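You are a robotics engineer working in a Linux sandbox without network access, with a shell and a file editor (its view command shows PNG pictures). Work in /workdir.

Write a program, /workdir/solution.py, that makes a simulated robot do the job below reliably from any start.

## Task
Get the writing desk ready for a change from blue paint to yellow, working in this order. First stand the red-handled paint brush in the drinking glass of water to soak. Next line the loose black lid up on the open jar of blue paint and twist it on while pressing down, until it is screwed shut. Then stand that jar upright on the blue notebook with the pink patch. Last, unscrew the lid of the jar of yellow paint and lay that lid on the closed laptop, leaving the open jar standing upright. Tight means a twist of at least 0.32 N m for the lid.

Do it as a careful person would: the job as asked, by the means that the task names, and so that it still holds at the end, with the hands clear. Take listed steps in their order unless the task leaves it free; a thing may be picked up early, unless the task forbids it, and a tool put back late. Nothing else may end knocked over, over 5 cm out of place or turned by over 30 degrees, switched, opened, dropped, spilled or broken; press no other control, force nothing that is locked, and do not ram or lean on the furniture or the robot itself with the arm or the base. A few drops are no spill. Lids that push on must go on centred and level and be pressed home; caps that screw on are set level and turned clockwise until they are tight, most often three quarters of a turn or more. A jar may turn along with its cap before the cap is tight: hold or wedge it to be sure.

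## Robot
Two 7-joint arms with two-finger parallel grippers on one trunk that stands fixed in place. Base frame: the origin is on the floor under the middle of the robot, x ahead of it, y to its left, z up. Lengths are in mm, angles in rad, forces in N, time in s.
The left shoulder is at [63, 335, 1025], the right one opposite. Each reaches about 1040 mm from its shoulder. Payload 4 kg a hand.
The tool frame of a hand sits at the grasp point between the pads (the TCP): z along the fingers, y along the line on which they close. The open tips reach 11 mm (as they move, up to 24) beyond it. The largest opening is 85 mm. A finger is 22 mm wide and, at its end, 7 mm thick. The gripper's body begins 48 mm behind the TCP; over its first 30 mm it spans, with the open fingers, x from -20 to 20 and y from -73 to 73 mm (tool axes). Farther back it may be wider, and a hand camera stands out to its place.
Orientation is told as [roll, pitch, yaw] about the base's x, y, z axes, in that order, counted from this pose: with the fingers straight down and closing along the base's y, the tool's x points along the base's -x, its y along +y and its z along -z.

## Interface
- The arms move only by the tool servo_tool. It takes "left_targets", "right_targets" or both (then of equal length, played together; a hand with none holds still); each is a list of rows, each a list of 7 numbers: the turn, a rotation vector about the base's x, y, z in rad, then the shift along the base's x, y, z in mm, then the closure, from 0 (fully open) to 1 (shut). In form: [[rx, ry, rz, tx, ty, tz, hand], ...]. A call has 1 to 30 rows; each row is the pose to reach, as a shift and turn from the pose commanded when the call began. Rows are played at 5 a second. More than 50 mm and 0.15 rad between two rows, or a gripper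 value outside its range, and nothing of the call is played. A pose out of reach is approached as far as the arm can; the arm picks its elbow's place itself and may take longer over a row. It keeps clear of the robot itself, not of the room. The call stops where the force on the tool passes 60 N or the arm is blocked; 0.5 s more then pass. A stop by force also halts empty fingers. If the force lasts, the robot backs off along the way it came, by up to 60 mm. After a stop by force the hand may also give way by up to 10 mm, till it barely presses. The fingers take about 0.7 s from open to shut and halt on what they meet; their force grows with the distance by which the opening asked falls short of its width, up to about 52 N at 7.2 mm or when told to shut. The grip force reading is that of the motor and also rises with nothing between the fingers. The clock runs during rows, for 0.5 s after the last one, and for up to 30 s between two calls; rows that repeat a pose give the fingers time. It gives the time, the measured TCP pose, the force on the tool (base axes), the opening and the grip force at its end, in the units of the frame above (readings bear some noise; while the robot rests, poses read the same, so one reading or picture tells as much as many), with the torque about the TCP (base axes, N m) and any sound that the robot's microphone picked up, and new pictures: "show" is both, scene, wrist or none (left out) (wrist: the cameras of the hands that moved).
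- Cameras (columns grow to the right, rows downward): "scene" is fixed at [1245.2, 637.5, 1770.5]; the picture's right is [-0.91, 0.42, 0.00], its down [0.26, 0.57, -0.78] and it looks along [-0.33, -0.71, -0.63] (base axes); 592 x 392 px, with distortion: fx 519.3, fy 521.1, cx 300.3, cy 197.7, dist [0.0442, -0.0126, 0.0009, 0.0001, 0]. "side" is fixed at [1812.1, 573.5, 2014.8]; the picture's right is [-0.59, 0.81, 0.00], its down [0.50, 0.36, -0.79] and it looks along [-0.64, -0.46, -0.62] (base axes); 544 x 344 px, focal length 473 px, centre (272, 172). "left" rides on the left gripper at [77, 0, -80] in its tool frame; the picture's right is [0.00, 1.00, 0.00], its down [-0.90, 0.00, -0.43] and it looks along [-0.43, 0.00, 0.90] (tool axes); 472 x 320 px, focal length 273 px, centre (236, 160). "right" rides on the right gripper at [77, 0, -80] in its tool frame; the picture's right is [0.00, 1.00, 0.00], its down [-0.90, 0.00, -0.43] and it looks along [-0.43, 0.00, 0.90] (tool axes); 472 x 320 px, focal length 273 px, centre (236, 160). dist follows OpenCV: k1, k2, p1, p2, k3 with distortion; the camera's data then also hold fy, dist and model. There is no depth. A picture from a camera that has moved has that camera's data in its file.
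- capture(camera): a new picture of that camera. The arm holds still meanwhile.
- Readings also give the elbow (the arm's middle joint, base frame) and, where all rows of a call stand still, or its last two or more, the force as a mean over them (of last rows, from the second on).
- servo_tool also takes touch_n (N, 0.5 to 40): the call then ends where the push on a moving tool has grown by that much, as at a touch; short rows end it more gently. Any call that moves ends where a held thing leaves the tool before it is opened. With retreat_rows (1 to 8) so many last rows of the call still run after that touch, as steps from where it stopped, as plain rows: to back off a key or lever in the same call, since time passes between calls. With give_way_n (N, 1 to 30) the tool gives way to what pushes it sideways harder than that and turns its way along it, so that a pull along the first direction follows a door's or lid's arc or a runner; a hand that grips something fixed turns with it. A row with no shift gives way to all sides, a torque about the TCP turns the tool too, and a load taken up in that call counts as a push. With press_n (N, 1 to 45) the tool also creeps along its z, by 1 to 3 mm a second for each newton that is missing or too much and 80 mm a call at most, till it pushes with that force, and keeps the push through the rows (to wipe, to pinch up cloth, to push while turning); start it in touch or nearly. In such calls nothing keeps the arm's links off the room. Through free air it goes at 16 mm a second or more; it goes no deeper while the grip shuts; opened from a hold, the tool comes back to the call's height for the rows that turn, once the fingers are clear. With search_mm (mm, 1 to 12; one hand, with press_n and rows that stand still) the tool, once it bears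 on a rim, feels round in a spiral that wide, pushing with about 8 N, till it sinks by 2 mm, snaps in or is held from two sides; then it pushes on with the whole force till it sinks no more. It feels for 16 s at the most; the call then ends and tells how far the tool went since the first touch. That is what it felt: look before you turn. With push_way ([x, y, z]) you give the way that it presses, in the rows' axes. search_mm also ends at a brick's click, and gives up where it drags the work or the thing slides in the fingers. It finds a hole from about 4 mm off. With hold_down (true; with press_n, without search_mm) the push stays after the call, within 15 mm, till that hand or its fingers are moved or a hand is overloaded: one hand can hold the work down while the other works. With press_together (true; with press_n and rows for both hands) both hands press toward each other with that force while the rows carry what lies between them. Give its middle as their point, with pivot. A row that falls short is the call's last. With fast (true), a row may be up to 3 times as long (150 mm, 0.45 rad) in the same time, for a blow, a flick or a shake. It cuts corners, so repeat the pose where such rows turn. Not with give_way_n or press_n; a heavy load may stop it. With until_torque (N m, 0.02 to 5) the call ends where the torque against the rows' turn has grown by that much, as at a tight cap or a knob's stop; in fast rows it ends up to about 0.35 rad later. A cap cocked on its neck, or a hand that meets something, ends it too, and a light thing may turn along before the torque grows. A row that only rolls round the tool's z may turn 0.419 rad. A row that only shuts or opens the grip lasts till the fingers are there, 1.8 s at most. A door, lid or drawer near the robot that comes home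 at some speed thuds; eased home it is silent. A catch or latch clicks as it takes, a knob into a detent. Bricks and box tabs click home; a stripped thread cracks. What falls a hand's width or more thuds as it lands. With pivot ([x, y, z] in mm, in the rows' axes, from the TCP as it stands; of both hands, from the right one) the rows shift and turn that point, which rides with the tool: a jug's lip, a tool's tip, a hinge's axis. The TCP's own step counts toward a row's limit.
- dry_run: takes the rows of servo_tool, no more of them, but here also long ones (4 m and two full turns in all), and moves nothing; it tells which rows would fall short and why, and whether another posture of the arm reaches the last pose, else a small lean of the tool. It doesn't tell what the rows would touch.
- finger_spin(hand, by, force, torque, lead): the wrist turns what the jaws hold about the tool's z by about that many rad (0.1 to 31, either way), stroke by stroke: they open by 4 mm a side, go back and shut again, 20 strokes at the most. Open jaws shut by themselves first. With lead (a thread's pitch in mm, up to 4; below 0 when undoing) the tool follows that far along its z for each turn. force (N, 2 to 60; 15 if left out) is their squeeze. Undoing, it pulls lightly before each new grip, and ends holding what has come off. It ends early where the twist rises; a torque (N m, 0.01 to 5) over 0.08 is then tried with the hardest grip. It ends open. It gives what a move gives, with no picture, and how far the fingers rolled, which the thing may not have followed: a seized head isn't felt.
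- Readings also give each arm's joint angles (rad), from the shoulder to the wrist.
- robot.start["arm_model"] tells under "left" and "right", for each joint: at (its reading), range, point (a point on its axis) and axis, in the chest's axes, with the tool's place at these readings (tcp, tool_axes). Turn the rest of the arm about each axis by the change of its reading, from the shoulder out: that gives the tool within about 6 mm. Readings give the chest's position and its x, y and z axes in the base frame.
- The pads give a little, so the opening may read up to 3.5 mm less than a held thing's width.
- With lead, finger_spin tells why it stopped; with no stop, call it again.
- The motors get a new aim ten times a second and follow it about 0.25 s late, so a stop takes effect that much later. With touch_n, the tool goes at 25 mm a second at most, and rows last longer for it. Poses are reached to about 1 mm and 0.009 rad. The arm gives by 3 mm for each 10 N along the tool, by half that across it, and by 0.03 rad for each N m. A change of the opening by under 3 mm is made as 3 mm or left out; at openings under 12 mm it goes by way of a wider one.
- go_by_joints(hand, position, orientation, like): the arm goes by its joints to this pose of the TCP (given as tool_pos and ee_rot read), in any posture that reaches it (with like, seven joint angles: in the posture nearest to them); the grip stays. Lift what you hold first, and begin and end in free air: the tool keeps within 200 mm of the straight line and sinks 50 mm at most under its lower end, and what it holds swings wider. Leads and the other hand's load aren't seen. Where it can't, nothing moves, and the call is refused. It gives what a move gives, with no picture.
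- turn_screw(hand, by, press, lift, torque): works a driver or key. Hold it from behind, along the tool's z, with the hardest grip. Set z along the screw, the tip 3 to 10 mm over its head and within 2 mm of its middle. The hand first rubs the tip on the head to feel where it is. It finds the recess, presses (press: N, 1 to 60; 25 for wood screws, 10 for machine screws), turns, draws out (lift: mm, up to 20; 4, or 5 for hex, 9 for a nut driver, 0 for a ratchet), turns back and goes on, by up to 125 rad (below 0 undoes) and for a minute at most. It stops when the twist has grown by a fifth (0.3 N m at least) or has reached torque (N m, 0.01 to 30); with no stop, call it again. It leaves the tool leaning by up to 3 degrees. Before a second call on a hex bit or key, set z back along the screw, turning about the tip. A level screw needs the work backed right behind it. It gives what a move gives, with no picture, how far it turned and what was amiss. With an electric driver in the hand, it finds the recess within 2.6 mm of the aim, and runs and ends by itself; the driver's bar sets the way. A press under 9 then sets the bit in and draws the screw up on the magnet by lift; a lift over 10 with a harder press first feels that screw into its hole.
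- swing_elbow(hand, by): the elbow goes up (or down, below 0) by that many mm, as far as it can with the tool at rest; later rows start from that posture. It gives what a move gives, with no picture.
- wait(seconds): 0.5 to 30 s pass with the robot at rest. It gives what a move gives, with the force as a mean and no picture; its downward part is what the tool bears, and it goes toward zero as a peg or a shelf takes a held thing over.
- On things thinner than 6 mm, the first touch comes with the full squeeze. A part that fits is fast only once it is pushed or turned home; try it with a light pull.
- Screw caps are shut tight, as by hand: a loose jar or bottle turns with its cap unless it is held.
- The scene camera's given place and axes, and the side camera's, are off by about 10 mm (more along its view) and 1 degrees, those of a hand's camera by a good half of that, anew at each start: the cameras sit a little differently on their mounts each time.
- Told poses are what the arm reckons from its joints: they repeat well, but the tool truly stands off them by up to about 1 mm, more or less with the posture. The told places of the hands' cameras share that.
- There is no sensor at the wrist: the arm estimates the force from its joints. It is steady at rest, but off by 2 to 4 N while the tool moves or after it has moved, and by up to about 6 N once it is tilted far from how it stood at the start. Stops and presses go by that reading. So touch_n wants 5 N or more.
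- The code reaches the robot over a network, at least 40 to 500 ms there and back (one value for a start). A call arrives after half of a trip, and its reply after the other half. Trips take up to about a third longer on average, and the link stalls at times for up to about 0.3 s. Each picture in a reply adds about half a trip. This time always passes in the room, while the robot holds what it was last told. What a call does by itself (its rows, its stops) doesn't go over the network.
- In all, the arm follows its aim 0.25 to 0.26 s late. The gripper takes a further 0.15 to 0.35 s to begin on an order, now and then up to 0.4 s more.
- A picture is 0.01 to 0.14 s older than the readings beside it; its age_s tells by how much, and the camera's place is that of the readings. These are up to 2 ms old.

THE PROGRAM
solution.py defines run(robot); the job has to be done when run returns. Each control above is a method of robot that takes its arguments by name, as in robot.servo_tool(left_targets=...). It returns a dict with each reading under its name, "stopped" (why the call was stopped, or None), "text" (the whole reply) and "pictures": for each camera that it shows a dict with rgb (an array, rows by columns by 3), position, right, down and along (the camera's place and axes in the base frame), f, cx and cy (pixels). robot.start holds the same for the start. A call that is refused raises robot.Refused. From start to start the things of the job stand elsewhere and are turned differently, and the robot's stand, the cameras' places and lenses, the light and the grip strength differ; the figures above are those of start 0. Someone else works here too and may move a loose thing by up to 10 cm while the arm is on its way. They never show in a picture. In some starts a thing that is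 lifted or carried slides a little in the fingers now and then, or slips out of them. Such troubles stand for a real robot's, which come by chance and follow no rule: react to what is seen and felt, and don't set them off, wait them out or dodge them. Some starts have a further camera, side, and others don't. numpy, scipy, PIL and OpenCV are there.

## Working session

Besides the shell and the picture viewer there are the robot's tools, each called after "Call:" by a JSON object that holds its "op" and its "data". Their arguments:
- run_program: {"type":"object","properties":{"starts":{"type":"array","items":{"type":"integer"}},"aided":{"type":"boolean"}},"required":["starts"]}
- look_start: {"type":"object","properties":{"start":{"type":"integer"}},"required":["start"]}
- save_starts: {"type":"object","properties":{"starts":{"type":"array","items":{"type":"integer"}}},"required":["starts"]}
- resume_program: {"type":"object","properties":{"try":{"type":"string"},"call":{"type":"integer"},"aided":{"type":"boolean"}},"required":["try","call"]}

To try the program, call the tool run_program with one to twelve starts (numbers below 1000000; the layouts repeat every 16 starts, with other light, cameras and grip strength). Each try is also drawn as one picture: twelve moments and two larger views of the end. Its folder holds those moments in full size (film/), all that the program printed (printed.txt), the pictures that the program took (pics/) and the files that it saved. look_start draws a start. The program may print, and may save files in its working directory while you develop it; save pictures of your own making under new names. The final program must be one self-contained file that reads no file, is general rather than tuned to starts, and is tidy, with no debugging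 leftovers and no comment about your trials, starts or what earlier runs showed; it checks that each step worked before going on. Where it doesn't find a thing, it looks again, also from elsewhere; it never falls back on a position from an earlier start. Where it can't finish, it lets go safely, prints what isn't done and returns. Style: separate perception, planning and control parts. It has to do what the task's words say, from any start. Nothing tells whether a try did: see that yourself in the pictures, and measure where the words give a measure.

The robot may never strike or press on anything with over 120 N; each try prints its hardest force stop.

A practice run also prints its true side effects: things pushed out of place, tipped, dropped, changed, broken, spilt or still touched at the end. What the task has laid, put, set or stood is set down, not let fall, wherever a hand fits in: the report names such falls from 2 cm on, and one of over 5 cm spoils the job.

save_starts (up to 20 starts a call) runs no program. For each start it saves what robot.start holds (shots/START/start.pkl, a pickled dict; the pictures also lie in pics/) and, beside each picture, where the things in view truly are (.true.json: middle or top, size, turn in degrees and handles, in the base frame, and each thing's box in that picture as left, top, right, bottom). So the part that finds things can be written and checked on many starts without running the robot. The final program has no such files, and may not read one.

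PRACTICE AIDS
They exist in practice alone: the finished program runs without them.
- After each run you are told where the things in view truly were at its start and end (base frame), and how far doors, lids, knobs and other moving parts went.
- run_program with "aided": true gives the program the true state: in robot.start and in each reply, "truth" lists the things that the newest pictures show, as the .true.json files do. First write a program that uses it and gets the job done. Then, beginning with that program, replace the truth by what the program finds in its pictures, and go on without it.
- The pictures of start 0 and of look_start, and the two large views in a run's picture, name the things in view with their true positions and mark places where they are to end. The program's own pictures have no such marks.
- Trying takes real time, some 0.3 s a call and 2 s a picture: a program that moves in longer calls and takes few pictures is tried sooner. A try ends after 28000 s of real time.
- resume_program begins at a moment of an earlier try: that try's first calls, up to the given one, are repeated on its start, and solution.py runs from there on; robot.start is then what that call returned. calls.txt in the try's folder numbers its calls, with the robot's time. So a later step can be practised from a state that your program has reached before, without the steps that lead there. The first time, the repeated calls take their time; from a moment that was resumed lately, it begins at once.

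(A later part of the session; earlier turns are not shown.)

```bash
cd /workdir/dev/src; cat p1_geometry.py p2_perception.py
```

```text
"""Change a writing desk over from blue paint to yellow.

The right hand fetches, sets down and twists; the left hand steadies a jar near the desk's
front edge and lends its camera. The parts below are: geometry, perception, planning, control
and the job itself. Lengths are in mm and angles in rad, in the robot's base frame.
"""
import copy
import itertools
from dataclasses import dataclass, replace
from functools import cached_property, lru_cache

import cv2
import numpy as np
from scipy import ndimage, optimize, sparse
from scipy.sparse.csgraph import dijkstra
from scipy.spatial.transform import Rotation

# ======================================================================================
# Geometry: sizes of the things, poses and the desk's frame
# ======================================================================================

DEG = np.pi / 180
UP = np.array([0.0, 0.0, 1.0])

DESK_Z, MAT_Z, NOTEBOOK_Z, LAPTOP_Z = 760.0, 761.0, 772.0, 778.0  # heights of the tops
NOTEBOOK_SIZE, LAPTOP_SIZE = (200.0, 170.0), (310.0, 220.0)
LID_RADIUS, LID_HEIGHT, THREAD_PITCH = 25.5, 14.3, 4.0
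JAR_RADIUS, JAR_HEIGHT, CAPPED_HEIGHT = 30.0, 68.0, 72.0
GLASS_RADIUS, GLASS_HEIGHT, GLASS_FLOOR = 42.0, 125.0, 9.0
BRUSH_LENGTH, BRUSH_RADIUS = 240.0, 4.2
FULL_OPENING = 85.0


class Trouble(Exception):
    """A step did not go as planned and has to be looked at afresh."""


def unit(vector):
    return vector / np.linalg.norm(vector, axis=-1, keepdims=True)


def length(vector):
    return np.linalg.norm(vector, axis=-1)


def level(heading):
    """The horizontal unit vector(s) of the given heading(s)."""
    heading = np.asarray(heading, float)
    return np.stack([np.cos(heading), np.sin(heading), np.zeros_like(heading)], -1)


def heading_of(vector):
    return np.arctan2(vector[..., 1], vector[..., 0])


def wrapped(angle):
    return (angle + np.pi) % (2 * np.pi) - np.pi


def at_height(point, z):
    point = np.array(point, float)
    point[..., 2] = z
    return point


def apart(a, b):
    """Horizontal distance."""
    return length((a - b)[..., :2])


class Frame:
    """One frame, or an array of them: origin p and axes R (as columns)."""

    def __init__(self, p, R):
        self.p, self.R = np.asarray(p, float), R

    def to_base(self, points):
        return points @ np.swapaxes(self.R, -1, -2) + (self.p[..., None, :] if self.p.ndim > 1 else self.p)

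    def to_own(self, points):
        return (points - self.p) @ self.R


class Pose(Frame):
    """Tool poses: the camera's side faces a heading, and the fingers tilt from straight down toward it."""

    def __init__(self, p, heading, tilt=0.0):
        shape = np.broadcast_shapes(np.shape(p)[:-1], np.shape(heading), np.shape(tilt))
        self.heading, self.tilt = np.broadcast_to(heading, shape), np.broadcast_to(tilt, shape)
        ahead, cos, sin = level(self.heading), np.cos(self.tilt)[..., None], np.sin(self.tilt)[..., None]
        x, z = cos * ahead + sin * UP, sin * ahead - cos * UP
        super().__init__(np.broadcast_to(p, shape + (3,)), np.stack([x, np.cross(z, x), z], -1))

    def __getitem__(self, index):
        return Pose(self.p[index], self.heading[index], self.tilt[index])

    def shifted(self, shift):
        return Pose(self.p + shift, self.heading, self.tilt)

    def backed(self, distance):
        """Drawn back along the fingers."""
        return self.shifted(-np.asarray(distance)[..., None] * self.R[..., 2])

    def turned(self, angle, pivot):
        """Turned about the vertical through the pivot."""
        arm = self.p - pivot
        swung = length(arm[..., :2])[..., None] * level(heading_of(arm) + angle)
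        return Pose(pivot + swung + arm * UP, self.heading + angle, self.tilt)


def sampled(route, step, turn):
    """Poses along the straight legs of a route, without its first one."""
    knots = [np.r_[pose.p, pose.heading, pose.tilt] for pose in route]
    legs = []
    for a, b in zip(knots, knots[1:]):
        count = int(np.ceil(max(length((b - a)[:3]) / step, length((b - a)[3:]) / turn, 0.5)))
        legs.append(np.linspace(a, b, count + 1)[1:])
    knots = np.concatenate(legs)
    return Pose(knots[:, :3], knots[:, 3], knots[:, 4])


@dataclass
class Desk:
    """The desk's frame: from its front corner at the window, along the front edge and in depth."""
    corner: np.ndarray
    inward: float  # heading from the front edge to the wall

    @property
    def along(self):
        return level(self.inward + np.pi / 2)

    def point(self, along, deep, z=MAT_Z):
        along, deep = np.asarray(along, float)[..., None], np.asarray(deep, float)[..., None]
        return at_height(self.corner + along * self.along + deep * level(self.inward), z)

    def coordinates(self, point):
        return (point - self.corner) @ self.along, (point - self.corner) @ level(self.inward)

    def grid(self, along, deep, step, z=MAT_Z):
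        return self.point(*np.meshgrid(np.arange(*along, step), np.arange(*deep, step), indexing="ij"), z)


@dataclass
class Slab:
    """A flat rectangular thing: the middle of its top, the heading of its long side, its size."""
    top: np.ndarray
    heading: float
    size: tuple

    def inset(self, point):
        """How far inside the outline a point lies."""
        offset = point - self.top
        return np.minimum(self.size[0] / 2 - abs(offset @ level(self.heading)),
                          self.size[1] / 2 - abs(offset @ level(self.heading + np.pi / 2)))


@dataclass
class Brush:
    tip: np.ndarray  # the end of the bristles
    end: np.ndarray  # the end of the handle

    @property
    def axis(self):
        return unit(self.end - self.tip)

    @property
    def heading(self):
        return heading_of(self.axis)

    @property
    def foot(self):
        """The point under the middle of a brush that lies."""
        return self.at(BRUSH_LENGTH / 2) - BRUSH_RADIUS * UP

    @property
    def standing(self):
        return self.axis[2] > 0.5

    def at(self, distances):
        """Points so far from the tip."""
        return self.tip + np.asarray(distances, float)[..., None] * self.axis

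    def mapped(self, change):
        """The same brush in other coordinates."""
        return Brush(*change(np.array([self.tip, self.end])))


@dataclass
class World:
    """Where things were last seen. Round things are given by the middle of their foot."""
    desk: Desk = None
    notebook: Slab = None
    laptop: Slab = None
    brush: Brush = None
    glass: np.ndarray = None
    blue_jar: np.ndarray = None
    yellow_jar: np.ndarray = None
    lid: np.ndarray = None  # the lid that lies loose
    capped: frozenset = frozenset()  # the names of the jars that have a lid on

    def surface(self, point):
        """The height of what a thing rests on at this place."""
        z = np.full(np.shape(point)[:-1], MAT_Z)
        for slab in (self.notebook, self.laptop):
            if slab is not None:
                z = np.where(slab.inset(point) > 0, slab.top[2], z)
        return z


FINGER_BOXES = 7  # so many of a hand's boxes, from the first, are fingers and palm
WRIST_BOXES = np.array([[(-40, -40, -200), (40, 40, -95)], [(-50, -50, -370), (50, 50, -200)]], float)


def tip_reach(opening):
    """How far the finger tips stand beyond the tool's point at this opening."""
    return np.sqrt(57.0 ** 2 - (opening / 2 - 4.9) ** 2) - 32.5


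def hand_boxes(opening):
    """The hand's outline as boxes (low corner, high corner) in the tool's frame, fingers first."""
    tip, half, knuckle = tip_reach(opening), opening / 2, 58.0 + 0.22 * opening
    fingers = [((-11, half, tip - 10), (11, half + 7, tip)),
               ((-11, half, tip - 41), (11, half + 13, tip - 10)),
               ((-17, min(half, 30), -100), (17, knuckle, tip - 41))]
    mirrored = [((a[0], -b[1], a[2]), (b[0], -a[1], b[2])) for a, b in fingers]
    body = [((-20, -30, -95), (20, 30, -48)),  # palm
            ((-62, -18, -132), (-36, 18, -80)),  # connector
            ((66, -17, -125), (102, 17, -86)),  # camera
            ((38, -6, -135), (66, 6, -108)),  # its stalk
            ((38, -46, -200), (88, 46, -138))]  # wrist module
    return np.array(fingers + mirrored + body, float)



# ======================================================================================
# Perception: pictures, the hand cameras' true mounts, and finding things
# ======================================================================================

def ramp(value, start, end):
    """Rises from 0 at start to 1 at end."""
    return np.clip((value - start) / (end - start), 0, 1)


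def corners_of(boxes):
    picks = np.array(list(itertools.product((0, 1), repeat=3)))
    return boxes[:, picks, np.arange(3)]


def smoothed(picture):
    return cv2.GaussianBlur(np.float32(picture["rgb"]), (0, 0), 0.7) + 4


def white_of(pictures):
    """The colour of the bright, nearly colourless parts of the pictures."""
    log = np.log(np.concatenate([smoothed(picture)[::3, ::3].reshape(-1, 3) for picture in pictures]))
    log = log[log.mean(1) >= np.median(log.mean(1))]
    grey, cast = log.mean(1), np.zeros(3)
    for tolerance in (0.15, 0.08, 0.05):
        off = abs(log - grey[:, None] - cast).max(1)
        neutral = off <= max(tolerance, np.percentile(off, 1))
        cast = np.median(log[neutral] - grey[neutral, None], 0)
    return np.exp(cast + np.median(grey[neutral]))


@dataclass(frozen=True)
class Calibration:
    mount: np.ndarray  # how a camera sits off its told pose: mm and mrad in its own axes
    white: np.ndarray  # the colour in which it shows light grey


class View:
    """A hand camera's picture. Blockers are sets of points whose outlines hide the room."""

    def __init__(self, picture, blockers=(), calibration=None):
        self.picture, self.blockers = picture, blockers
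        self.calibration = calibration or Calibration(np.zeros(6), white_of([picture]))
        self.told = Frame(picture["position"], np.stack([picture[key] for key in ("right", "down", "along")], -1))
        self.camera = self.mounted(self.calibration.mount)
        self.focal, self.middle = picture["f"], np.array([picture["cx"], picture["cy"]]) - 0.5

    def mounted(self, mount):
        return Frame(self.told.to_base(mount[:3]), self.told.R @ Rotation.from_rotvec(mount[3:] / 1000).as_matrix())

    def project(self, points):
        seen = self.camera.to_own(points)
        return self.middle + self.focal * seen[..., :2] / np.maximum(seen[..., 2:], 1.0)

    @cached_property
    def hidden(self):
        mask = np.zeros(self.picture["rgb"].shape[:2], np.uint8)
        for points in self.blockers:
            if self.camera.to_own(points)[:, 2].max() > 20:
                cv2.fillConvexPoly(mask, cv2.convexHull(np.int32(self.project(points).clip(-9999, 9999))), 1)
        return cv2.dilate(mask, np.ones((11, 11))) > 0

    @cached_property
    def layers(self):
        """Maps of how much each pixel looks like each material, free of the camera's colour cast."""
        colour = smoothed(self.picture) / self.calibration.white
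        light = colour.mean(-1)
        green, blue = np.moveaxis(np.diff(np.log(colour)), -1, 0)  # against red, against green
        warm = -(green + blue)
        bright = colour.max(-1)
        dimness = bright / np.maximum(cv2.morphologyEx(bright, cv2.MORPH_CLOSE, np.ones((91, 91))), 0.85)
        gloom = ramp(light / cv2.morphologyEx(light, cv2.MORPH_CLOSE, np.ones((51, 51))), 0.9, 0.65)
        layers = {
            "shade": -light,
            "black": ramp(dimness, 0.62, 0.47) * ramp(np.hypot(green, blue), 0.45, 0.3),  # even where it shines
            "gloom": np.where(cv2.dilate(dimness, np.ones((7, 7))) < 0.55, gloom, np.nan),  # shadows on black
            "colour": ramp(np.hypot(green, blue), 0.1, 0.22) * ramp(light, 0.15, 0.3),
            "wood": ramp(warm, 0.18, 0.35) * ramp(blue, -0.02, -0.08),
            "navy": ramp(blue, 0.3, 0.7),
            "yellow": ramp(blue, -0.35, -0.7) * ramp(green, -0.5, -0.35),
            "red": ramp(green, -0.05, -0.8) * ramp(blue, -0.22, -0.1),
            "tint": ramp(green, 0.02, 0.11) * ramp(green, 0.5, 0.35) * ramp(light, 0.25, 0.4),
            "cover": np.maximum(ramp(green, 0.15, 0.4) * ramp(blue, 0.1, 0.17) * ramp(light, 0.5, 0.7),
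                                ramp(green, -0.05, -0.12) * ramp(blue, -0.06, -0.02) * ramp(light, 0.8, 1.0)),
        }
        return {name: np.where(self.hidden, np.nan, layer) for name, layer in layers.items()}

    def seen_in(self, frame):
        """The same view, of points that are given in this frame."""
        view = copy.copy(self)
        view.hidden, view.camera = self.hidden, Frame(frame.to_own(self.camera.p), frame.R.T @ self.camera.R)
        return view

    def read(self, layer, pixels):
        """A layer's values at these pixels; NaN where the camera did not see."""
        return ndimage.map_coordinates(self.layers[layer], np.moveaxis(pixels, -1, 0)[::-1], order=1, cval=np.nan)


def mean_seen(values, axis=0):
    """The mean of the values that are not NaN; NaN where there is none."""
    count = np.isfinite(values).sum(axis)
    return np.where(count > 0, np.nansum(values, axis) / np.maximum(count, 1), np.nan)


# Edges of a wide open finger in the tool's frame: their two ends, and a small step to the darker side
FINGER_EDGES = np.array([[(11, 43.6, -24), (11, 43.6, 8), (0, -0.4, 0)], [(11, 49, -24), (11, 49, -4), (0, 0.4, 0)],
                         [(11, 44, -25), (11, 48.5, -25), (0, 0, -0.5)], [(-7, 42.5, 10.3), (7, 42.5, 10.3), (0, 0, -1.2)],
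                         [(-11, 42.5, -20), (-11, 42.5, 6), (0.8, 0, 0)]])


def fit_fingers(views, hand, mount):
    """The mount, shifted so that the open fingers show where they are. The hand is that of the last view."""
    light = np.log(np.mean([smoothed(view.picture) for view in views], (0, -1)))
    start, end, darker = np.moveaxis(np.r_[FINGER_EDGES, FINGER_EDGES * (1, -1, 1)], 1, 0)
    view, points = views[-1], np.linspace(start, end, 10)
    sides = view.told.to_own(hand.to_base(np.array([points - darker, points + darker]).reshape(2, -1, 3)))
    for step in (0.7, 0.15):
        shifts = mount[:3] + step * (np.indices((21, 21, 21)).reshape(3, -1).T - 10)
        seen = (sides[:, None] - shifts[:, None]) @ Rotation.from_rotvec(mount[3:] / 1000).as_matrix()
        pixels = view.middle + view.focal * seen[..., :2] / seen[..., 2:]
        bright, dark = ndimage.map_coordinates(light, np.moveaxis(pixels, -1, 0)[::-1], order=1, cval=np.nan)
        mount = np.r_[shifts[np.argmax(np.nansum(bright - dark, -1))], mount[3:]]
    return mount


def calibrate(views, hand):
    """A camera's calibration: the mount for which its fingers fit and the rays to matched features meet."""
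    sift, matcher, features, pairs = cv2.SIFT_create(contrastThreshold=0.02), cv2.BFMatcher(), [], []
    for view in views:
        free = np.uint8(~ndimage.binary_dilation(view.hidden, iterations=12))
        keys, descriptors = sift.detectAndCompute(cv2.cvtColor(view.picture["rgb"], cv2.COLOR_RGB2GRAY), free)
< truncated lines 365-373 >
...p.hypot(length((across_a @ b.R)[:, :2]), length((across_b @ a.R)[:, :2]))
        return first.focal * np.sum(rays_a * across_b, 1) / spread

    for (first, rays_a, codes_a), (second, rays_b, codes_b) in itertools.combinations(features, 2):
        matches = [(best.queryIdx, best.trainIdx) for best, runner_up in matcher.knnMatch(codes_a, codes_b, k=2)
                   if best.distance < 0.75 * runner_up.distance]
        if len(matches) >= 8 and length(first.told.p - second.told.p) > 20:
            a, b = np.transpose(matches)
            likely = abs(misses(np.zeros(6), first, second, rays_a[a], rays_b[b])) < 10
            if likely.sum() >= 8:
                pairs.append((first, second, rays_a[a][likely], rays_b[b][likely]))

    def residuals(mount):
        return np.concatenate([misses(mount, *pair) for pair in pairs] + [mount / [12, 12, 12, 20, 20, 20]])

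    mount = np.zeros(6)
    for scale in (2.0, 0.6):
        mount = optimize.least_squares(residuals, mount, loss="cauchy", f_scale=scale).x
    for _ in range(3):
        mount = fit_fingers(views, hand, mount)
        mount[3:] = optimize.least_squares(lambda turn: residuals(np.r_[mount[:3], turn]), mount[3:],
                                           loss="cauchy", f_scale=0.6).x
    return Calibration(mount, white_of([view.picture for view in views]))


@dataclass(frozen=True)
class Edge:
    """Points of an outline in a thing's own frame, with more of a layer inside than outside."""
    layer: str
    points: np.ndarray
    outward: np.ndarray
    side: int = 0  # 1: counts only where it faces away from the camera, -1: toward it


def circle(layer, radius, height, side):
    outward = level(np.arange(0, 360, 8) * DEG)
    return Edge(layer, radius * outward + height * UP, outward, side)


def polygon(layer, corners, height, side=0, count=20):
    """The sides through these corners, which run counterclockwise round the thing."""
    corners = np.c_[corners, np.full(len(corners), height)]
    runs = np.diff(corners, axis=0)
    points = corners[:-1] + np.linspace(0.08, 0.92, count)[:, None, None] * runs
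    return Edge(layer, points.reshape(-1, 3), np.tile(unit(np.cross(runs, UP)), (count, 1)), side)


@dataclass(frozen=True)
class Look:
    """How a thing shows in pictures: a patch of some material for finding, edges for measuring."""
    layer: str
    heights: tuple  # of the patch, above the thing's foot
    pattern: callable  # tells which offsets (x, y) lie on the patch and which beside it
    reach: float  # of the pattern
    edges: tuple
    least: float  # the score from which the thing counts as seen
    headings: tuple = (0.0,)  # the ways it can be turned


def round_look(layer, heights, radius, edges, least):
    def disc(x, y):
        return np.hypot(x, y) < radius - 4, abs(np.hypot(x, y) - radius - 13) < 5
    return Look(layer, heights, disc, radius + 20, edges, least)


def slab_look(layer, size, height, near_height):
    def rectangle(x, y):
        inset = np.minimum(size[0] / 2 - abs(x), size[1] / 2 - abs(y))
        return inset > 3, abs(inset + 14) < 9
    corners = np.array([(1, 1), (-1, 1), (-1, -1), (1, -1), (1, 1)]) * size / 2
    edges = polygon(layer, corners, height, 1), polygon(layer, corners, near_height, -1)
    return Look(layer, (height,), rectangle, np.hypot(*size) / 2 + 30, edges, 0.45, np.arange(0, 180, 3) * DEG)


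def desk_pattern(x, y):
    """From the desk's corner, x in depth: bare wood and notebook have colour, the mat and the room little."""
    return ((x > 0) & (x < 38) & (y > 0) & (y < 600) | (x > 0) & (x < 240) & (y > 0) & (y < 60),
            (abs(x - 170) < 170) & (abs(y + 30) < 28) | (abs(x - 80) < 34) & (abs(y - 420) < 170))


def brush_pattern(x, y):
    """From the brush's middle, x toward the end of the tapering handle."""
    half_width = np.interp(x, (0, 120), (BRUSH_RADIUS, 0.5))
    flanks = (abs(x - 20) < 100) & (abs(abs(y) - 10) < 3)
    return (x > FERRULE) & (x < 120) & (abs(y) < half_width), flanks | (x < FERRULE) & (x > -120) & (abs(y) < 9)


FERRULE = -78.0  # where the red handle begins, from the brush's middle
DESK = Look("colour", (0.0,), desk_pattern, 620, (polygon("wood", [(0, 620), (0, 0), (230, 0)], 0.0, 1, 40),),
            0.5, np.arange(-72, -17, 3) * DEG)
NOTEBOOK = slab_look("cover", NOTEBOOK_SIZE, NOTEBOOK_Z - MAT_Z, NOTEBOOK_Z - MAT_Z)
LAPTOP = slab_look("black", LAPTOP_SIZE, LAPTOP_Z - MAT_Z, 0.0)
BRUSH = Look("red", (BRUSH_RADIUS,), brush_pattern, 125,
             (polygon("red", [(110, 2), (0, 4.2), (FERRULE, 3), (FERRULE, -3), (0, -4.2), (110, -2)], BRUSH_RADIUS),),
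             0.2, np.arange(0, 360, 2) * DEG)
LID = round_look("black", (LID_HEIGHT,), LID_RADIUS, (circle("shade", 25.3, 12, 1), circle("shade", 25.3, 0, -1)), 0.62)
LID_ON_BLACK = Look("gloom", (6.0,), lambda x, y: (abs(np.hypot(x, y) - 28) < 5, abs(np.hypot(x, y) - 52) < 6), 60,
                    (circle("gloom", 34, 0, 0),), 0.25)
CAPPED_JAR = round_look("black", (CAPPED_HEIGHT,), LID_RADIUS,
                        (circle("shade", 25.3, 70, 1), circle("shade", 25, 52, -1)), 0.6)
BLUE_JAR = round_look("navy", (55.0,), 19,
                      (circle("navy", 22.5, 44, 1), circle("navy", 21, 66, -1), circle("shade", 25, 52, -1)), 0.35)
YELLOW_JAR = round_look("yellow", (55.0,), 19, (circle("shade", 25, 52, -1),), 0.3)
GLASS = round_look("tint", (40.0, 80.0, 120.0), 38, (circle("tint", 41.5, 124, 1), circle("tint", 32, 1, -1)), 0.3)


def square_grid(reach, step):
    """Horizontal offsets round zero."""
    steps = np.arange(-reach, reach + step / 2, step)
    return np.stack(np.meshgrid(steps, steps, [0.0], indexing="ij"), -1)[:, :, 0]


def peak(score):
    return np.unravel_index(np.argmax(score), score.shape)


def pattern_scores(views, look, feet, headings):
    """How well a thing would explain the views, for each heading and each cell of a grid."""
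    plan = mean_seen(np.array([view.read(look.layer, view.project(feet + height * UP))
                               for view in views for height in look.heights]))
    step_i, step_j = (at_height(step - feet[0, 0], 0) for step in (feet[1, 0], feet[0, 1]))
    cells = np.arange(-int(look.reach / length(step_i)), int(look.reach / length(step_i)) + 1)
    offsets = cells[:, None, None] * step_i + cells[None, :, None] * step_j
    images = np.float32(np.nan_to_num(plan)), np.float32(np.isfinite(plan))

    def mean_over(region):
        kernel = np.float32(region / region.sum())
        total, seen = (cv2.filter2D(image, -1, kernel, borderType=cv2.BORDER_CONSTANT) for image in images)
        return total / np.maximum(seen, 0.7)

    regions = (look.pattern(offsets @ level(heading), offsets @ level(heading + np.pi / 2)) for heading in headings)
    return np.array([mean_over(on) - mean_over(beside) for on, beside in regions])


def edge_contrast(view, edge, feet, heading):
    """The step of a layer across an outline, summed, with the thing at each cell of a grid."""
    turn = Rotation.from_rotvec(heading * UP)
    points, outward, middle = turn.apply(edge.points), turn.apply(edge.outward), feet.mean((0, 1))
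    counts = edge.side * np.sum(outward * (middle + points - view.camera.p), -1) >= 0
    points, outward = points[counts], outward[counts]
    origin = view.project(middle + points)
    along = unit(view.project(middle + points + np.cross(UP, outward)) - origin + 1e-9)
    across = view.project(middle + points + outward) - origin
    across = unit(across - np.sum(across * along, -1, keepdims=True) * along + 1e-9)
    pixels = view.project(feet[:, :, None] + points)
    return np.nansum(view.read(edge.layer, pixels - across) - view.read(edge.layer, pixels + across), -1)


def snap(views, look, foot, heading, reach):
    """Move and turn a thing's outline onto the edges that the views show."""
    turns = np.arange(-4, 5) * 0.6 * DEG if len(look.headings) > 1 else np.zeros(1)
    for _ in range(2):
        feet = foot + square_grid(reach, reach / 7)
        contrast = np.array([sum(edge_contrast(view, edge, feet, heading + turn) for view in views for edge in look.edges)
                             for turn in turns])
        best = peak(contrast)
        foot, heading, reach, turns = feet[best[1:]], heading + turns[best[0]], reach / 4, turns / 4
    return foot, heading


def find(views, look, feet, allowed=True, headings=None):
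    """Foot and heading of a thing that stands at an allowed cell of a grid; None if it is not seen."""
    headings = look.headings if headings is None else headings
    scores = pattern_scores(views, look, feet, headings) * allowed
    best = peak(scores)
    if scores[best] < look.least:
        return None
    return snap(views, look, feet[best[1:]], headings[best[0]], 2 * apart(feet[0, 0], feet[0, 1]) + 1)


def find_near(views, look, foot, heading=0.0, radius=12.0):
    """As find, for a thing that should still be about where it was."""
    feet = foot + square_grid(look.reach + radius, 2.0)
    headings = heading + np.arange(-8, 9, 2) * DEG if len(look.headings) > 1 else None
    return find(views, look, feet, apart(feet, foot) < radius, headings)


def find_desk(views):
    corners = [600.0, -250.0, DESK_Z] + square_grid(600, 6)
    found = find(views, DESK, corners, apart(corners, np.array([350.0, -500.0, 0.0])) < 280)
    return found and Desk(*found)


def look_of(world, name):
    if name in world.capped:
        return CAPPED_JAR
    return {"blue_jar": BLUE_JAR, "yellow_jar": YELLOW_JAR, "lid": LID, "glass": GLASS}[name]


def find_again(views, world, name, radius):
    """The foot of a round thing that is within so many mm of its known place, or None."""
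    found = find_near(views, look_of(world, name), getattr(world, name), radius=radius)
    return found and found[0]


def glass_change(before, after, glass):
    """The share of the glass's silhouette that differs between two views from one pose."""
    corners = before.project(glass + corners_of(np.array([[(-1, -1, 0), (1, 1, 1)]]))[0] * (50, 50, GLASS_HEIGHT))
    pixels = np.stack(np.meshgrid(*map(np.arange, corners.min(0), corners.max(0))), -1)
    then, now = before.read("tint", pixels), after.read("tint", pixels)
    return np.sum((abs(now - then) > 0.6) & (after.read("red", pixels) < 0.1)) / max(np.sum(then > 0.6), 1)


def brush_at(foot, heading):
    middle, half = foot + BRUSH_RADIUS * UP, BRUSH_LENGTH / 2 * level(heading)
    return Brush(middle - half, middle + half)


def find_brush_again(views, brush):
    """A brush that lies about where it did, or None."""
    found = find_near(views, BRUSH, brush.foot, brush.heading)
    return found and brush_at(*found)


def find_held_brush(view, hand, held):
    """How the brush lies between the fingers of the other hand, in that tool's frame; or None."""
    facing = np.sign(hand.to_own(view.camera.p)[1])
    plane = Frame(np.zeros(3), np.array([[1, 0, 0], [0, 0, facing], [0, -facing, 0]]))
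    flat, view = held.mapped(plane.to_own), view.seen_in(hand).seen_in(plane)
    middle = at_height(flat.at(BRUSH_LENGTH / 2), -BRUSH_RADIUS)
    feet = middle + square_grid(BRUSH.reach + 70, 2.0)
    found = find([view], BRUSH, feet, apart(feet, middle) < 70, flat.heading + np.arange(-60, 61, 2) * DEG)
    return found and brush_at(*found).mapped(plane.to_base)


def find_standing_brush(views, glass):
    """The brush that stands on the floor of the glass and leans on its rim, or None."""
    floor = square_grid(24, 4).reshape(-1, 1, 3)
    tips = glass + GLASS_FLOOR * UP + floor[length(floor[:, 0]) <= 24]
    axes = unit(glass + GLASS_HEIGHT * UP + (GLASS_RADIUS - 7) * level(np.arange(0, 360, 4) * DEG) - tips)
    handles = tips[..., None, :] + np.arange(90, 225, 9)[:, None] * axes[..., None, :]
    redness = np.nan_to_num(mean_seen(np.array([view.read("red", view.project(handles)) for view in views]))).mean(-1)
    tip, rim = peak(redness * (0.5 + length(axes[..., :2])))  # it tends to slide until it leans far
    return Brush(tips[tip, 0], tips[tip, 0] + BRUSH_LENGTH * axes[tip, rim]) if redness[tip, rim] > 0.25 else None


def find_lying_brush(views, world):
    feet = world.desk.grid((-120, 900), (-150, 440), 2)
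    feet[..., 2] = world.surface(feet)
    found = find(views, BRUSH, feet, open_desk(world.desk, feet))
    return found and brush_at(*found)


def open_desk(desk, feet, rim=0.0):
    """Which places are on the part of the desk that the job is about, so far from its edges and its tray."""
    along, deep = desk.coordinates(feet)
    return (along > 10 + rim) & (along < 820) & (deep > rim) & (deep < 400 - rim) & ((along > 255 + rim) | (deep < 235 - rim))


def find_jars(views, feet, allowed, before):
    """Feet by name, and which are capped. Capped jars look alike and are told by their last places."""
    jars, closed = {}, []
    opened = before.yellow_jar is not None and apart(feet, before.yellow_jar) < 130
    for name, look, likely in (("blue_jar", BLUE_JAR, True), ("yellow_jar", YELLOW_JAR, opened)):
        found = find(views, look, feet, allowed & likely)
        if found:
            jars[name], allowed = found[0], allowed & (apart(feet, found[0]) > 50)
    unseen = [name for name in ("blue_jar", "yellow_jar") if name not in jars]
    for _ in unseen:
        found = find(views, CAPPED_JAR, feet, allowed)
        if not found:
            return jars, frozenset()
        closed, allowed = closed + [found[0]], allowed & (apart(feet, found[0]) > 50)
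    if len(closed) == 2:
        if before.blue_jar is None:
            return jars, frozenset()
        closed = min(closed, closed[::-1], key=lambda pair: np.sqrt(apart(pair[0], before.blue_jar))
                     + np.sqrt(apart(pair[1], before.yellow_jar)))
    return {**jars, **dict(zip(unseen, closed))}, frozenset(unseen)


def find_things(views, before):
    """The world as the views show it, with None for what they do not show."""
    world = World(before.desk)
    for name, look, size, height in (("notebook", NOTEBOOK, NOTEBOOK_SIZE, NOTEBOOK_Z),
                                     ("laptop", LAPTOP, LAPTOP_SIZE, LAPTOP_Z)):
        found = find(views, look, world.desk.grid((-100, 1100), (-100, 460), 4))
        setattr(world, name, found and Slab(at_height(found[0], height), found[1], size))
    feet = world.desk.grid((-40, 960), (-40, 460), 3)
    feet[..., 2] = world.surface(feet)
    allowed = open_desk(world.desk, feet, 18)
    if world.laptop:
        allowed &= world.laptop.inset(feet) < -15
    jars, capped = find_jars(views, feet, allowed, before)
    for jar in jars.values():
        allowed &= apart(feet, jar) > 50
    glass, lid = (find(views, look, feet, allowed) for look in (GLASS, LID))
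    world = replace(world, **jars, capped=capped, glass=glass and glass[0], lid=lid and lid[0])
    world.brush = (glass and find_standing_brush(views, world.glass)) or find_lying_brush(views, world)
    return world
```

```bash
cd /workdir/dev/src; cat p3_planning.py
```

```text
# ======================================================================================
# Planning: clearance, grips, routes and the place where a jar is worked on
# ======================================================================================

SHOULDERS = {"left": np.array([63.0, 335.0, 1025.0]), "right": np.array([63.0, -335.0, 1025.0])}
WRIST_TO_TOOL, ARM_SPAN = 309.3, (270.0, 726.0)  # the span is from shoulder to wrist
HEADINGS = np.arange(-130, 111, 5) * DEG  # those that the right wrist turns to
AMPLE = 20.0  # more clearance than this makes no difference
STANDOFF = 90.0  # a hand takes its last look from so far behind a grip
JAR_OPENING, LID_OPENING, BRUSH_OPENING, REGRIP_OPENING = 78.0, 66.0, 36.0, 61.0
BRUSH_GRIP, BRUSH_LEAN = 55.0, 15 * DEG  # where it is held, from its middle; how it leans into the glass
BRUSH_HOVER = 140.0  # from so high up it is let down into the glass
CELL, CARRY_LIFTS = 14.0, np.array([16.0, 30.0, 90.0, 150.0])  # the lattice on which things are carried

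BULK = {"lid": (LID_RADIUS, LID_HEIGHT), "glass": (GLASS_RADIUS + 2, GLASS_HEIGHT + 2),  # radius and height
        "blue_jar": (JAR_RADIUS, CAPPED_HEIGHT), "yellow_jar": (JAR_RADIUS, CAPPED_HEIGHT)}

# Low and high corners (along, deep, height) in the desk's frame, with room to spare
DESK_TOP = [(0, 0, 600), (1400, 440, MAT_Z)]
FURNITURE = [[(-5, 235, 700), (255, 440, 810)],  # tray
             [(-10, 260, 700), (120, 440, 1400)],  # lamp's arm
             [(0, 215, 1095), (240, 440, 1400)],  # lamp's head
             [(-400, 412, 700), (1400, 600, 1800)],  # wall, with what hangs on it
             [(-400, 352, 1095), (1400, 600, 1800)],  # shelves
             [(-600, -120, 600), (-120, 600, 1070)],  # window sill and plants
             [(950, 0, 700), (1400, 440, 920)],  # far end of the desk
             [(370, -590, 400), (870, -395, 950)]]  # chair's back


def reachable(side, poses):
    span = length(poses.backed(WRIST_TO_TOOL).p - SHOULDERS[side])
    return (span > ARM_SPAN[0]) & (span < ARM_SPAN[1])


def rings(middles, radius):
    return (middles[:, None] + radius * level(np.arange(12) * 30 * DEG)).reshape(-1, 3)


@lru_cache(maxsize=None)
def hand_points(opening):
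    """Points on the outside of hand and wrist, in the tool's frame."""
    points = [rings(-np.arange(95, 200, 26)[:, None] * UP, 40), rings(-np.arange(230, 370, 33)[:, None] * UP, 50)]
    for low, high in hand_boxes(opening):
        steps = (np.linspace(a, b, 2 + int((b - a) / 24)) for a, b in zip(low, high))
        points.append(np.stack(np.meshgrid(*steps), -1).reshape(-1, 3))
    return np.concatenate(points)


def outline_of(name, foot):
    """Points on the outside of a round thing."""
    radius, height = BULK[name]
    return rings(foot + np.linspace(0, height, 2 + int(height / 30))[:, None] * UP, radius)


def distance_from(gaps):
    """The signed distance from a solid, given the gap along each of its axes."""
    return length(np.maximum(gaps, 0)) + np.minimum(gaps.max(-1), 0)


def gaps_from(clouds, boxes, rounded=False):
    """How near each cloud of points comes to some boxes, or to the upright cylinders that fill them."""
    gaps = np.full(len(clouds), 2 * AMPLE)
    spans = [(clouds.min(axis) - 2 * AMPLE, clouds.max(axis) + 2 * AMPLE) for axis in (1, 0)]
    for low, high in np.float32(boxes):
        near_clouds, near_points = (np.all((most > low) & (least < high), -1) for least, most in spans)
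        offsets, half = abs(clouds[near_clouds][:, near_points] - (low + high) / 2), (high - low) / 2
        if rounded:
            offsets, half = np.stack([length(offsets[..., :2]), offsets[..., 2]], -1), half[1:]
        gaps[near_clouds] = np.minimum(gaps[near_clouds], distance_from(offsets - half).min(-1, initial=np.inf))
    return gaps


class Obstacles:
    """What a hand and its load keep clear of. Tops that things rest on may be come close to."""

    MARGIN, TOP_MARGIN = 5.0, 1.5

    def __init__(self, world, without=(), hand=None):
        self.desk = world.desk
        desk = Frame(at_height(world.desk.corner, 0), np.stack([world.desk.along, level(world.desk.inward), UP], -1))
        self.tops, self.blocks, self.posts = [(desk, [DESK_TOP])], [(desk, FURNITURE)], []
        for slab in (world.notebook, world.laptop):
            if slab is not None:
                half = np.array(slab.size) / 2 + self.MARGIN
                frame = Frame(slab.top, Rotation.from_rotvec(slab.heading * UP).as_matrix())
                self.tops.append((frame, [[(*-half, -30), (*half, 0)]]))
        for name, (radius, height) in BULK.items():
            foot = getattr(world, name)
            if name not in without and foot is not None:
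                self.posts.append((foot - (radius, radius, 0), foot + (radius, radius, height)))
        if "brush" not in without and world.brush is not None:
            start, size = (140, 16) if world.brush.standing else (0, 8)
            self.posts += [(point - size, point + size) for point in world.brush.at(np.arange(start, BRUSH_LENGTH + 1, 20))]
        if hand is not None:
            pose, opening = hand
            self.blocks.append((pose, np.r_[hand_boxes(opening), WRIST_BOXES]))

    def clearance(self, poses, points):
        """The room left round points of the tool's frame at each pose; below 0 is too near."""
        clouds = poses.to_base(points).reshape(-1, len(points), 3)
        room, above = (np.min([gaps_from(np.float32(frame.to_own(clouds)), boxes) for frame, boxes in solids], 0)
                       for solids in (self.blocks, self.tops))
        room = np.minimum(room, gaps_from(np.float32(clouds), self.posts, rounded=True)) - self.MARGIN
        return np.where(above < self.TOP_MARGIN, above - self.TOP_MARGIN, np.minimum(room, AMPLE)).reshape(poses.heading.shape)

    def room(self, side, poses, points):
        """As clearance, with poses out of the arm's reach counted as blocked."""
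        room, within = np.full(poses.heading.shape, -np.inf), reachable(side, poses)
        if within.any():
            room[within] = self.clearance(poses[within], points)
        return room

    def approach_room(self, side, grips, opening, standoff=STANDOFF):
        """The least room of an open hand on its way in to each grip."""
        return np.min([self.room(side, grips.backed(back), hand_points(opening))
                       for back in np.linspace(0, standoff, 4)], 0)


def jar_grip(foot, heading, tilt):
    return Pose(foot + 37 * UP, heading, tilt)


def pinch(foot, heading, tilt, width, rise):
    """The upright through a point runs between the pads near their lowest edge, which is so much above it."""
    pose, across = Pose(foot, heading, tilt), 11 * np.minimum(1, np.asarray(tilt) / (45 * DEG))[..., None]
    rise = rise + (11 - across) * np.sin(pose.tilt)[..., None]
    return pose.shifted(across * pose.R[..., 0] + rise * UP).backed(tip_reach(width))


def lid_grip(foot, heading, tilt):
    return pinch(foot, heading, tilt, 2 * LID_RADIUS, 2.5)


def brush_grip(foot, heading, place=BRUSH_GRIP, turn=0.0, tilt=0.0):
    """A grip so far from the middle of a lying brush. Unless turned, the camera faces the handle's end."""
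    return pinch(foot + np.asarray(place)[..., None] * level(heading), wrapped(heading + turn), tilt, 2 * BRUSH_RADIUS, 1.2)


def holding_grip(foot, heading):
    """The left hand lies nearly level round a jar, with its camera hanging beyond the desk's edge."""
    return Pose(foot + 27 * UP - 8 * level(heading), heading + np.pi, -85 * DEG)


def neck_grip(foot, heading, tilt):
    return lid_grip(lid_on(foot), heading, tilt)


def glass_grip(foot, heading, tilt):
    return Pose(foot + 52 * UP, heading, tilt)


@dataclass(frozen=True)
class Handle:
    """A way for the right hand to take a round thing."""
    grip: callable
    opening: float  # on the way in
    width: float
    tilts: tuple  # the least and the most, in degrees


LID_HANDLE = Handle(lid_grip, LID_OPENING, 50.0, (0, 60))
UPRIGHT_LID_HANDLE = replace(LID_HANDLE, tilts=(0, 0))
JAR_HANDLES = Handle(jar_grip, JAR_OPENING, 58.0, (0, 60)), Handle(neck_grip, LID_OPENING, 47.0, (0, 44))
HANDLES = {"lid": [LID_HANDLE], "blue_jar": JAR_HANDLES, "yellow_jar": JAR_HANDLES,
           "glass": [Handle(glass_grip, FULL_OPENING, 72.0, (72, 80))]}


def lid_on(jar):
    """The foot of a lid that is screwed onto this jar."""
    return jar + (CAPPED_HEIGHT - LID_HEIGHT) * UP


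def looking_pose(target, heading, tilt, distance):
    """The pose from which a hand's camera has the target in the middle of its picture."""
    pose = Pose(target, heading, tilt)
    return pose.shifted(-pose.R @ (np.array([77.0, 0, -80]) + distance * np.array([-0.43, 0, 0.903])))


def parking_pose(desk):
    """The left hand waits in front of the desk, and its camera overlooks it."""
    return Pose(desk.point(590, -170, 1030), desk.inward + 158 * DEG, -55 * DEG)


def plan_travel(side, start, goal, obstacles, points):
    """Waypoints of a short way with a stop above or behind each end, roomier away from the ends."""
    ends = [(end.p, float(obstacles.clearance(end, points))) for end in (start, goal)]

    def stops(end):
        home, front = unit(at_height(SHOULDERS[side] - end.p, 0)), -level(obstacles.desk.inward)
        return [end.shifted(rise * UP + pulled) for rise in (0, 50, 110, 180, 260)
                for pulled in (0, 70 * home, 180 * home, 70 * front, 160 * front)]

    def free(leg, growth, most):
        poses = sampled(leg, 12, 0.08)
        needed = np.min([np.minimum(room + growth * length(poses.p - end), most) for end, room in ends], 0) - 0.5
        within = reachable(side, poses) | (length(poses.p - start.p) < 25)
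        return within.all() and np.all(obstacles.clearance(poses, points) >= needed)

    for demands in ((0.1, AMPLE), (0.05, 8.0), (0.0, 0.0)):
        firsts = [stop for stop in stops(start) if free((start, stop), *demands)]
        lasts = [stop for stop in stops(goal) if free((stop, goal), *demands)]
        for leg in sorted(itertools.product(firsts, lasts),
                          key=lambda leg: length(np.diff([start.p, leg[0].p, leg[1].p, goal.p], axis=0)).sum()):
            if free(leg, *demands):
                return [*leg, goal]
    raise Trouble(f"there is no free way for the {side} hand")


def free_grips(handle, foot, obstacles):
    """A few free grips, from upright to slanting, that are roomy and easy on the wrist."""
    grips = []
    for least in range(handle.tilts[0], handle.tilts[1] + 1, 12):
        poses = handle.grip(foot, *np.meshgrid(HEADINGS, np.arange(least, min(least + 8, handle.tilts[1]) + 1, 4) * DEG))
        room = obstacles.approach_room("right", poses, handle.opening)
        merit = np.where(room >= 0, room - 0.04 * abs(poses.heading / DEG + 10) - 0.1 * poses.tilt / DEG, -np.inf)
        if room.max() >= 0:
            grips.append(poses[peak(merit)])
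    return grips


@dataclass
class Carry:
    """How a round thing is taken, the waypoints of the hand, and where the thing's foot ends."""
    name: str
    handle: Handle
    grip: Pose
    route: list = None
    foot: np.ndarray = None


def plan_carry(world, name, cost_of, obstacles, grip=None):
    """A low way for a round thing to a good place, so that it would not fall far if it slipped.

    cost_of(feet) rates the places, inf where one will not do. The grip is chosen unless the thing
    is held already. Gives a Carry, or None.
    """
    foot = getattr(world, name)
    cells = [steps_through(here, *span, CELL) for here, span in zip(world.desk.coordinates(foot), ((35, 900), (34, 400)))]
    feet = world.desk.point(*np.meshgrid(*cells, indexing="ij"))
    feet[..., 2] = world.surface(feet)
    costs = cost_of(feet)
    if not np.isfinite(costs).any():
        return None
    choices = [Carry(name, handle, pose) for handle in HANDLES[name]
               for pose in ([grip] if grip else free_grips(handle, foot, obstacles))]
    for height, choice in itertools.product(np.unique(np.maximum(MAT_Z + CARRY_LIFTS, foot[2] + 8)), choices):
        carry = search_lattice(choice, foot, obstacles, feet, costs, height)
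        if carry:
            return carry
    return None


def steps_through(here, low, high, step):
    """Evenly spaced values from about low to about high, one of which is the given one."""
    return here + step * np.arange(min(0, int((low - here) / step)), max(0, int((high - here) / step)) + 1)


def search_lattice(carry, foot, obstacles, feet, costs, height):
    """The cheapest way at this height over a lattice of headings and places, or None."""
    grip, handle = carry.grip, carry.handle
    points = np.r_[hand_points(handle.width), grip.to_own(outline_of(carry.name, foot))]
    turns = steps_through(0.0, *(HEADINGS[[0, -1]] - grip.heading) * (carry.name != "glass"), 15 * DEG)
    landed = grip.turned(turns[:, None, None], foot).shifted(feet - foot)
    goals = np.broadcast_to(np.isfinite(costs), landed.heading.shape).copy()
    goals[goals] = obstacles.room("right", landed[goals].shifted(3 * UP), points) >= 0
    goals[goals] = obstacles.approach_room("right", landed[goals], handle.opening) >= 1
    if not goals.any():
        return None
    poses = landed.shifted((height - feet[..., 2:]) * UP)
    room = np.array([obstacles.room("right", poses[turn], points) for turn in range(len(turns))])
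    origin = (np.argmin(abs(turns)), *peak(-apart(feet, foot)))
    room[origin] = max(room[origin], 0)
    distances, previous = shortest_ways(room, origin, (2 * CELL, CELL, CELL))
    totals = np.where(goals, distances + costs, np.inf)
    if not np.isfinite(totals.min()):
        return None
    nodes = [np.argmin(totals)]
    while previous[nodes[0]] >= 0:
        nodes.insert(0, previous[nodes[0]])
    route, end = poses[np.unravel_index(nodes, room.shape)], feet[peak(-totals)[1:]]
    lowered = route.shifted(min(0.0, end[2] + CARRY_LIFTS[0] - height) * UP)
    descent = max(np.flatnonzero(obstacles.room("right", lowered, points) < 4), default=-1) + 1
    return replace(carry, route=[*route[:descent + 1], *lowered[descent:]], foot=end)


def shortest_ways(room, origin, spacing):
    """Distances from the origin through the free nodes of a lattice; narrow places count more."""
    index, toll = np.arange(room.size).reshape(room.shape), 1 + 4 * ramp(room.ravel(), AMPLE, 0)
    starts, ends, weights = [], [], []
    for move in ((1, 0, 0), (0, 1, 0), (0, 0, 1), (0, 1, 1), (0, 1, -1)):
        a, b = (index[tuple(slice(max(0, -way * d), size - max(0, way * d)) for d, size in zip(move, room.shape))].ravel()
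                for way in (1, -1))
        free = (room.flat[a] >= 0) & (room.flat[b] >= 0)
        starts.append(a[free])
        ends.append(b[free])
        weights.append(length(np.multiply(move, spacing)) * (toll[a] + toll[b])[free] / 2)
    graph = sparse.csr_matrix((np.concatenate(weights), (np.concatenate(starts), np.concatenate(ends))), (room.size,) * 2)
    distances, previous = dijkstra(graph, False, index[tuple(origin)], return_predecessors=True)
    return distances.reshape(room.shape), previous


def slab_costs(slab, feet):
    """Rates places on a slab: well inside its outline, and the nearer to its middle the better."""
    return np.where(slab.inset(feet) >= 42, 12 * np.maximum(0, 80 - slab.inset(feet)), np.inf)


@dataclass
class Station:
    """How a jar is worked on where it stands: the left hand's grip, the right hand's tilt and sweep."""
    hold: Pose
    tilt: float
    sweep: tuple  # the lowest and the highest heading

    @property
    def span(self):
        return self.sweep[1] - self.sweep[0]


def plan_station(world, name, tilts):
    """The station with the first of the tilts that leaves a useful sweep; None if there is none."""
    jar = getattr(world, name)
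    holds = holding_grip(jar, world.desk.inward + np.array([0, -12, 12, -24, 24]) * DEG)
    room = Obstacles(world, [name]).approach_room("left", holds, JAR_OPENING)
    if room.max() < 0:
        return None
    hold = holds[np.argmax(np.minimum(room, 6))]
    holder = hold, 2 * JAR_RADIUS
    if name not in world.capped and not free_grips(UPRIGHT_LID_HANDLE, world.lid, Obstacles(world, ["lid"], holder)):
        return None
    obstacles = Obstacles(world, [name], holder)
    for tilt in tilts:
        runs, count = ndimage.label(obstacles.approach_room("right", neck_grip(jar, HEADINGS, tilt), LID_OPENING) >= 1)
        if count:
            run = HEADINGS[runs == 1 + np.argmax(np.bincount(runs)[1:])]
            run = np.sort(run[np.argsort(abs(run + 10 * DEG))[:25]])
            if run[-1] - run[0] > 38 * DEG:
                return Station(hold, tilt, (run[0], run[-1]))
    return None


def station_costs(world, name, tilts, feet):
    """Rates places near the front edge by the sweep that the right hand would have there."""
    along, deep = world.desk.coordinates(feet)
    costs = np.full(along.shape, np.inf)
    for cell in zip(*np.nonzero((deep > 58) & (deep < 88) & (along > 250) & (along < 650))):
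        station = plan_station(replace(world, **{name: feet[cell]}), name, tilts)
        if station:
            costs[cell] = 2 * (120 - station.span / DEG)
    return costs


def glass_costs(world, name, feet):
    """Rates places close to the glass's own by the room that they leave for the hand at a jar."""
    jar = getattr(world, name)
    hand = jar + 50 * unit(at_height(SHOULDERS["right"] - jar, 0))
    return np.where((apart(feet, world.glass) < 44.5) & (feet[..., 2] == MAT_Z), -20 * apart(feet, hand), np.inf)


def tilt_for_laptop(world):
    """The least tilt of a grip on the lid with which the right hand reaches onto the laptop."""
    feet = world.desk.grid((300, 900), (34, 400), 8, LAPTOP_Z)
    feet = feet[world.laptop.inset(feet) > 52]
    headings = heading_of(feet - SHOULDERS["right"])
    tilts = np.arange(0, 61, 6) * DEG
    return min((tilt for tilt in tilts if reachable("right", lid_grip(feet, headings, tilt)).any()), default=tilts[-1])


def regrip_costs(world, feet):
    """Rates places on the mat where the lid can be taken anew, with a grip that reaches the laptop."""
    grips = lid_grip(feet, heading_of(feet - SHOULDERS["right"]), tilt_for_laptop(world))
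    room = Obstacles(world, ["lid"]).approach_room("right", grips, LID_OPENING)
    along, deep = world.desk.coordinates(feet)
    free = (room >= 8) & (along > 270) & (deep > 70) & (world.laptop.inset(feet) < -55)
    return np.where(free, -0.5 * world.laptop.inset(feet), np.inf)


def brush_points(brush):
    return brush.at(np.linspace(0, BRUSH_LENGTH, 25))


def brush_room(obstacles, grips):
    """The room of the open hand on its way in to each grip; none where the wrist does not turn so far."""
    turnable = (grips.heading >= HEADINGS[0]) & (grips.heading <= HEADINGS[-1])
    return np.where(turnable, obstacles.approach_room("right", grips, BRUSH_OPENING), -np.inf)


def gripped_brush(brush, place, turn):
    """A lying brush once the closing fingers have swung it into line."""
    heading = brush.heading + wrapped(2 * turn) / 2
    return brush_at(brush.foot + place * (level(brush.heading) - level(heading)), heading)


def plan_brush_fetch(world, obstacles):
    """For a brush that lies awkwardly: a grip (place, turn, tilt), and the pose that lays it on the notebook."""
    brush, notebook = world.brush, world.notebook
    places, turns, tilts = np.meshgrid(np.arange(-60, 61, 20), np.add.outer([0, 180], np.arange(-45, 46, 15)) * DEG,
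                                       np.arange(0, 56, 5) * DEG)
    room = brush_room(obstacles, brush_grip(brush.foot, brush.heading, places, turns, tilts))
    merit = np.where(room >= 0, room - 0.1 * abs(places) - 0.2 * (abs(wrapped(2 * turns)) + tilts) / DEG, -np.inf)
    feet = notebook.top + square_grid(60, 20).reshape(-1, 1, 3)
    feet, headings = feet[notebook.inset(feet[:, 0]) > 40], HEADINGS[::2]
    handy = brush_room(obstacles, brush_grip(feet, headings))
    for choice in np.argsort(-merit, None)[:min(np.sum(room >= 0), 60)]:
        place, turn, tilt = places.flat[choice], turns.flat[choice], tilts.flat[choice]
        grip = brush_grip(brush.foot, brush.heading, place, turn, tilt)
        points = grip.to_own(brush_points(gripped_brush(brush, place, turn)))
        landings = brush_grip(feet, headings, place, turn - wrapped(2 * turn) / 2, tilt)
        free = np.min([handy, brush_room(obstacles, landings), obstacles.clearance(landings, points)], 0)
        if free.max() >= 0 and obstacles.clearance(grip.shifted(15 * UP), points) >= 0:
            ease = np.minimum(free, 12) + 0.05 * notebook.inset(feet) - 0.04 * abs(landings.heading / DEG + 20)
            return (place, turn, tilt), landings[peak(np.where(free >= 0, ease, -np.inf))]
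    raise Trouble("the brush lies out of reach")


def soaking_pose(glass, heading, held):
    """The hand's pose with the tip of the brush (given in the tool's frame) just over the glass's floor."""
    tip = glass + (GLASS_FLOOR + 3) * UP - 5 * level(heading)
    pose = Pose(tip, heading, np.pi / 2 - BRUSH_LEAN - np.arctan2(-held.axis[2], held.axis[0]))
    return pose.shifted(-pose.R @ held.tip)


def plan_lean(world, held, obstacles):
    """The heading toward which the brush is to lean in the glass: away from the work to come."""
    headings = np.arange(-70, 61, 5) * DEG
    poses = soaking_pose(world.glass, headings, held)
    points = np.r_[hand_points(BRUSH_OPENING), brush_points(held)]
    room = np.min([obstacles.room("right", poses.shifted(rise * UP), points) for rise in (0, BRUSH_HOVER / 2, BRUSH_HOVER)]
                  + [obstacles.approach_room("right", poses, BRUSH_OPENING)], 0)
    ends = world.glass + 90 * level(headings)
    away = sum(np.minimum(apart(ends, jar), 200) for jar in (world.blue_jar, world.yellow_jar))
    merit = np.where(room >= 0, 5 * room + away + 0.5 * np.minimum(world.desk.coordinates(ends)[1], 280), -np.inf)
    if not np.isfinite(merit.max()):
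        raise Trouble("there is no room for the hand at the glass")
    return headings[np.argmax(merit - 0.2 * abs(headings / DEG + 10))]
```

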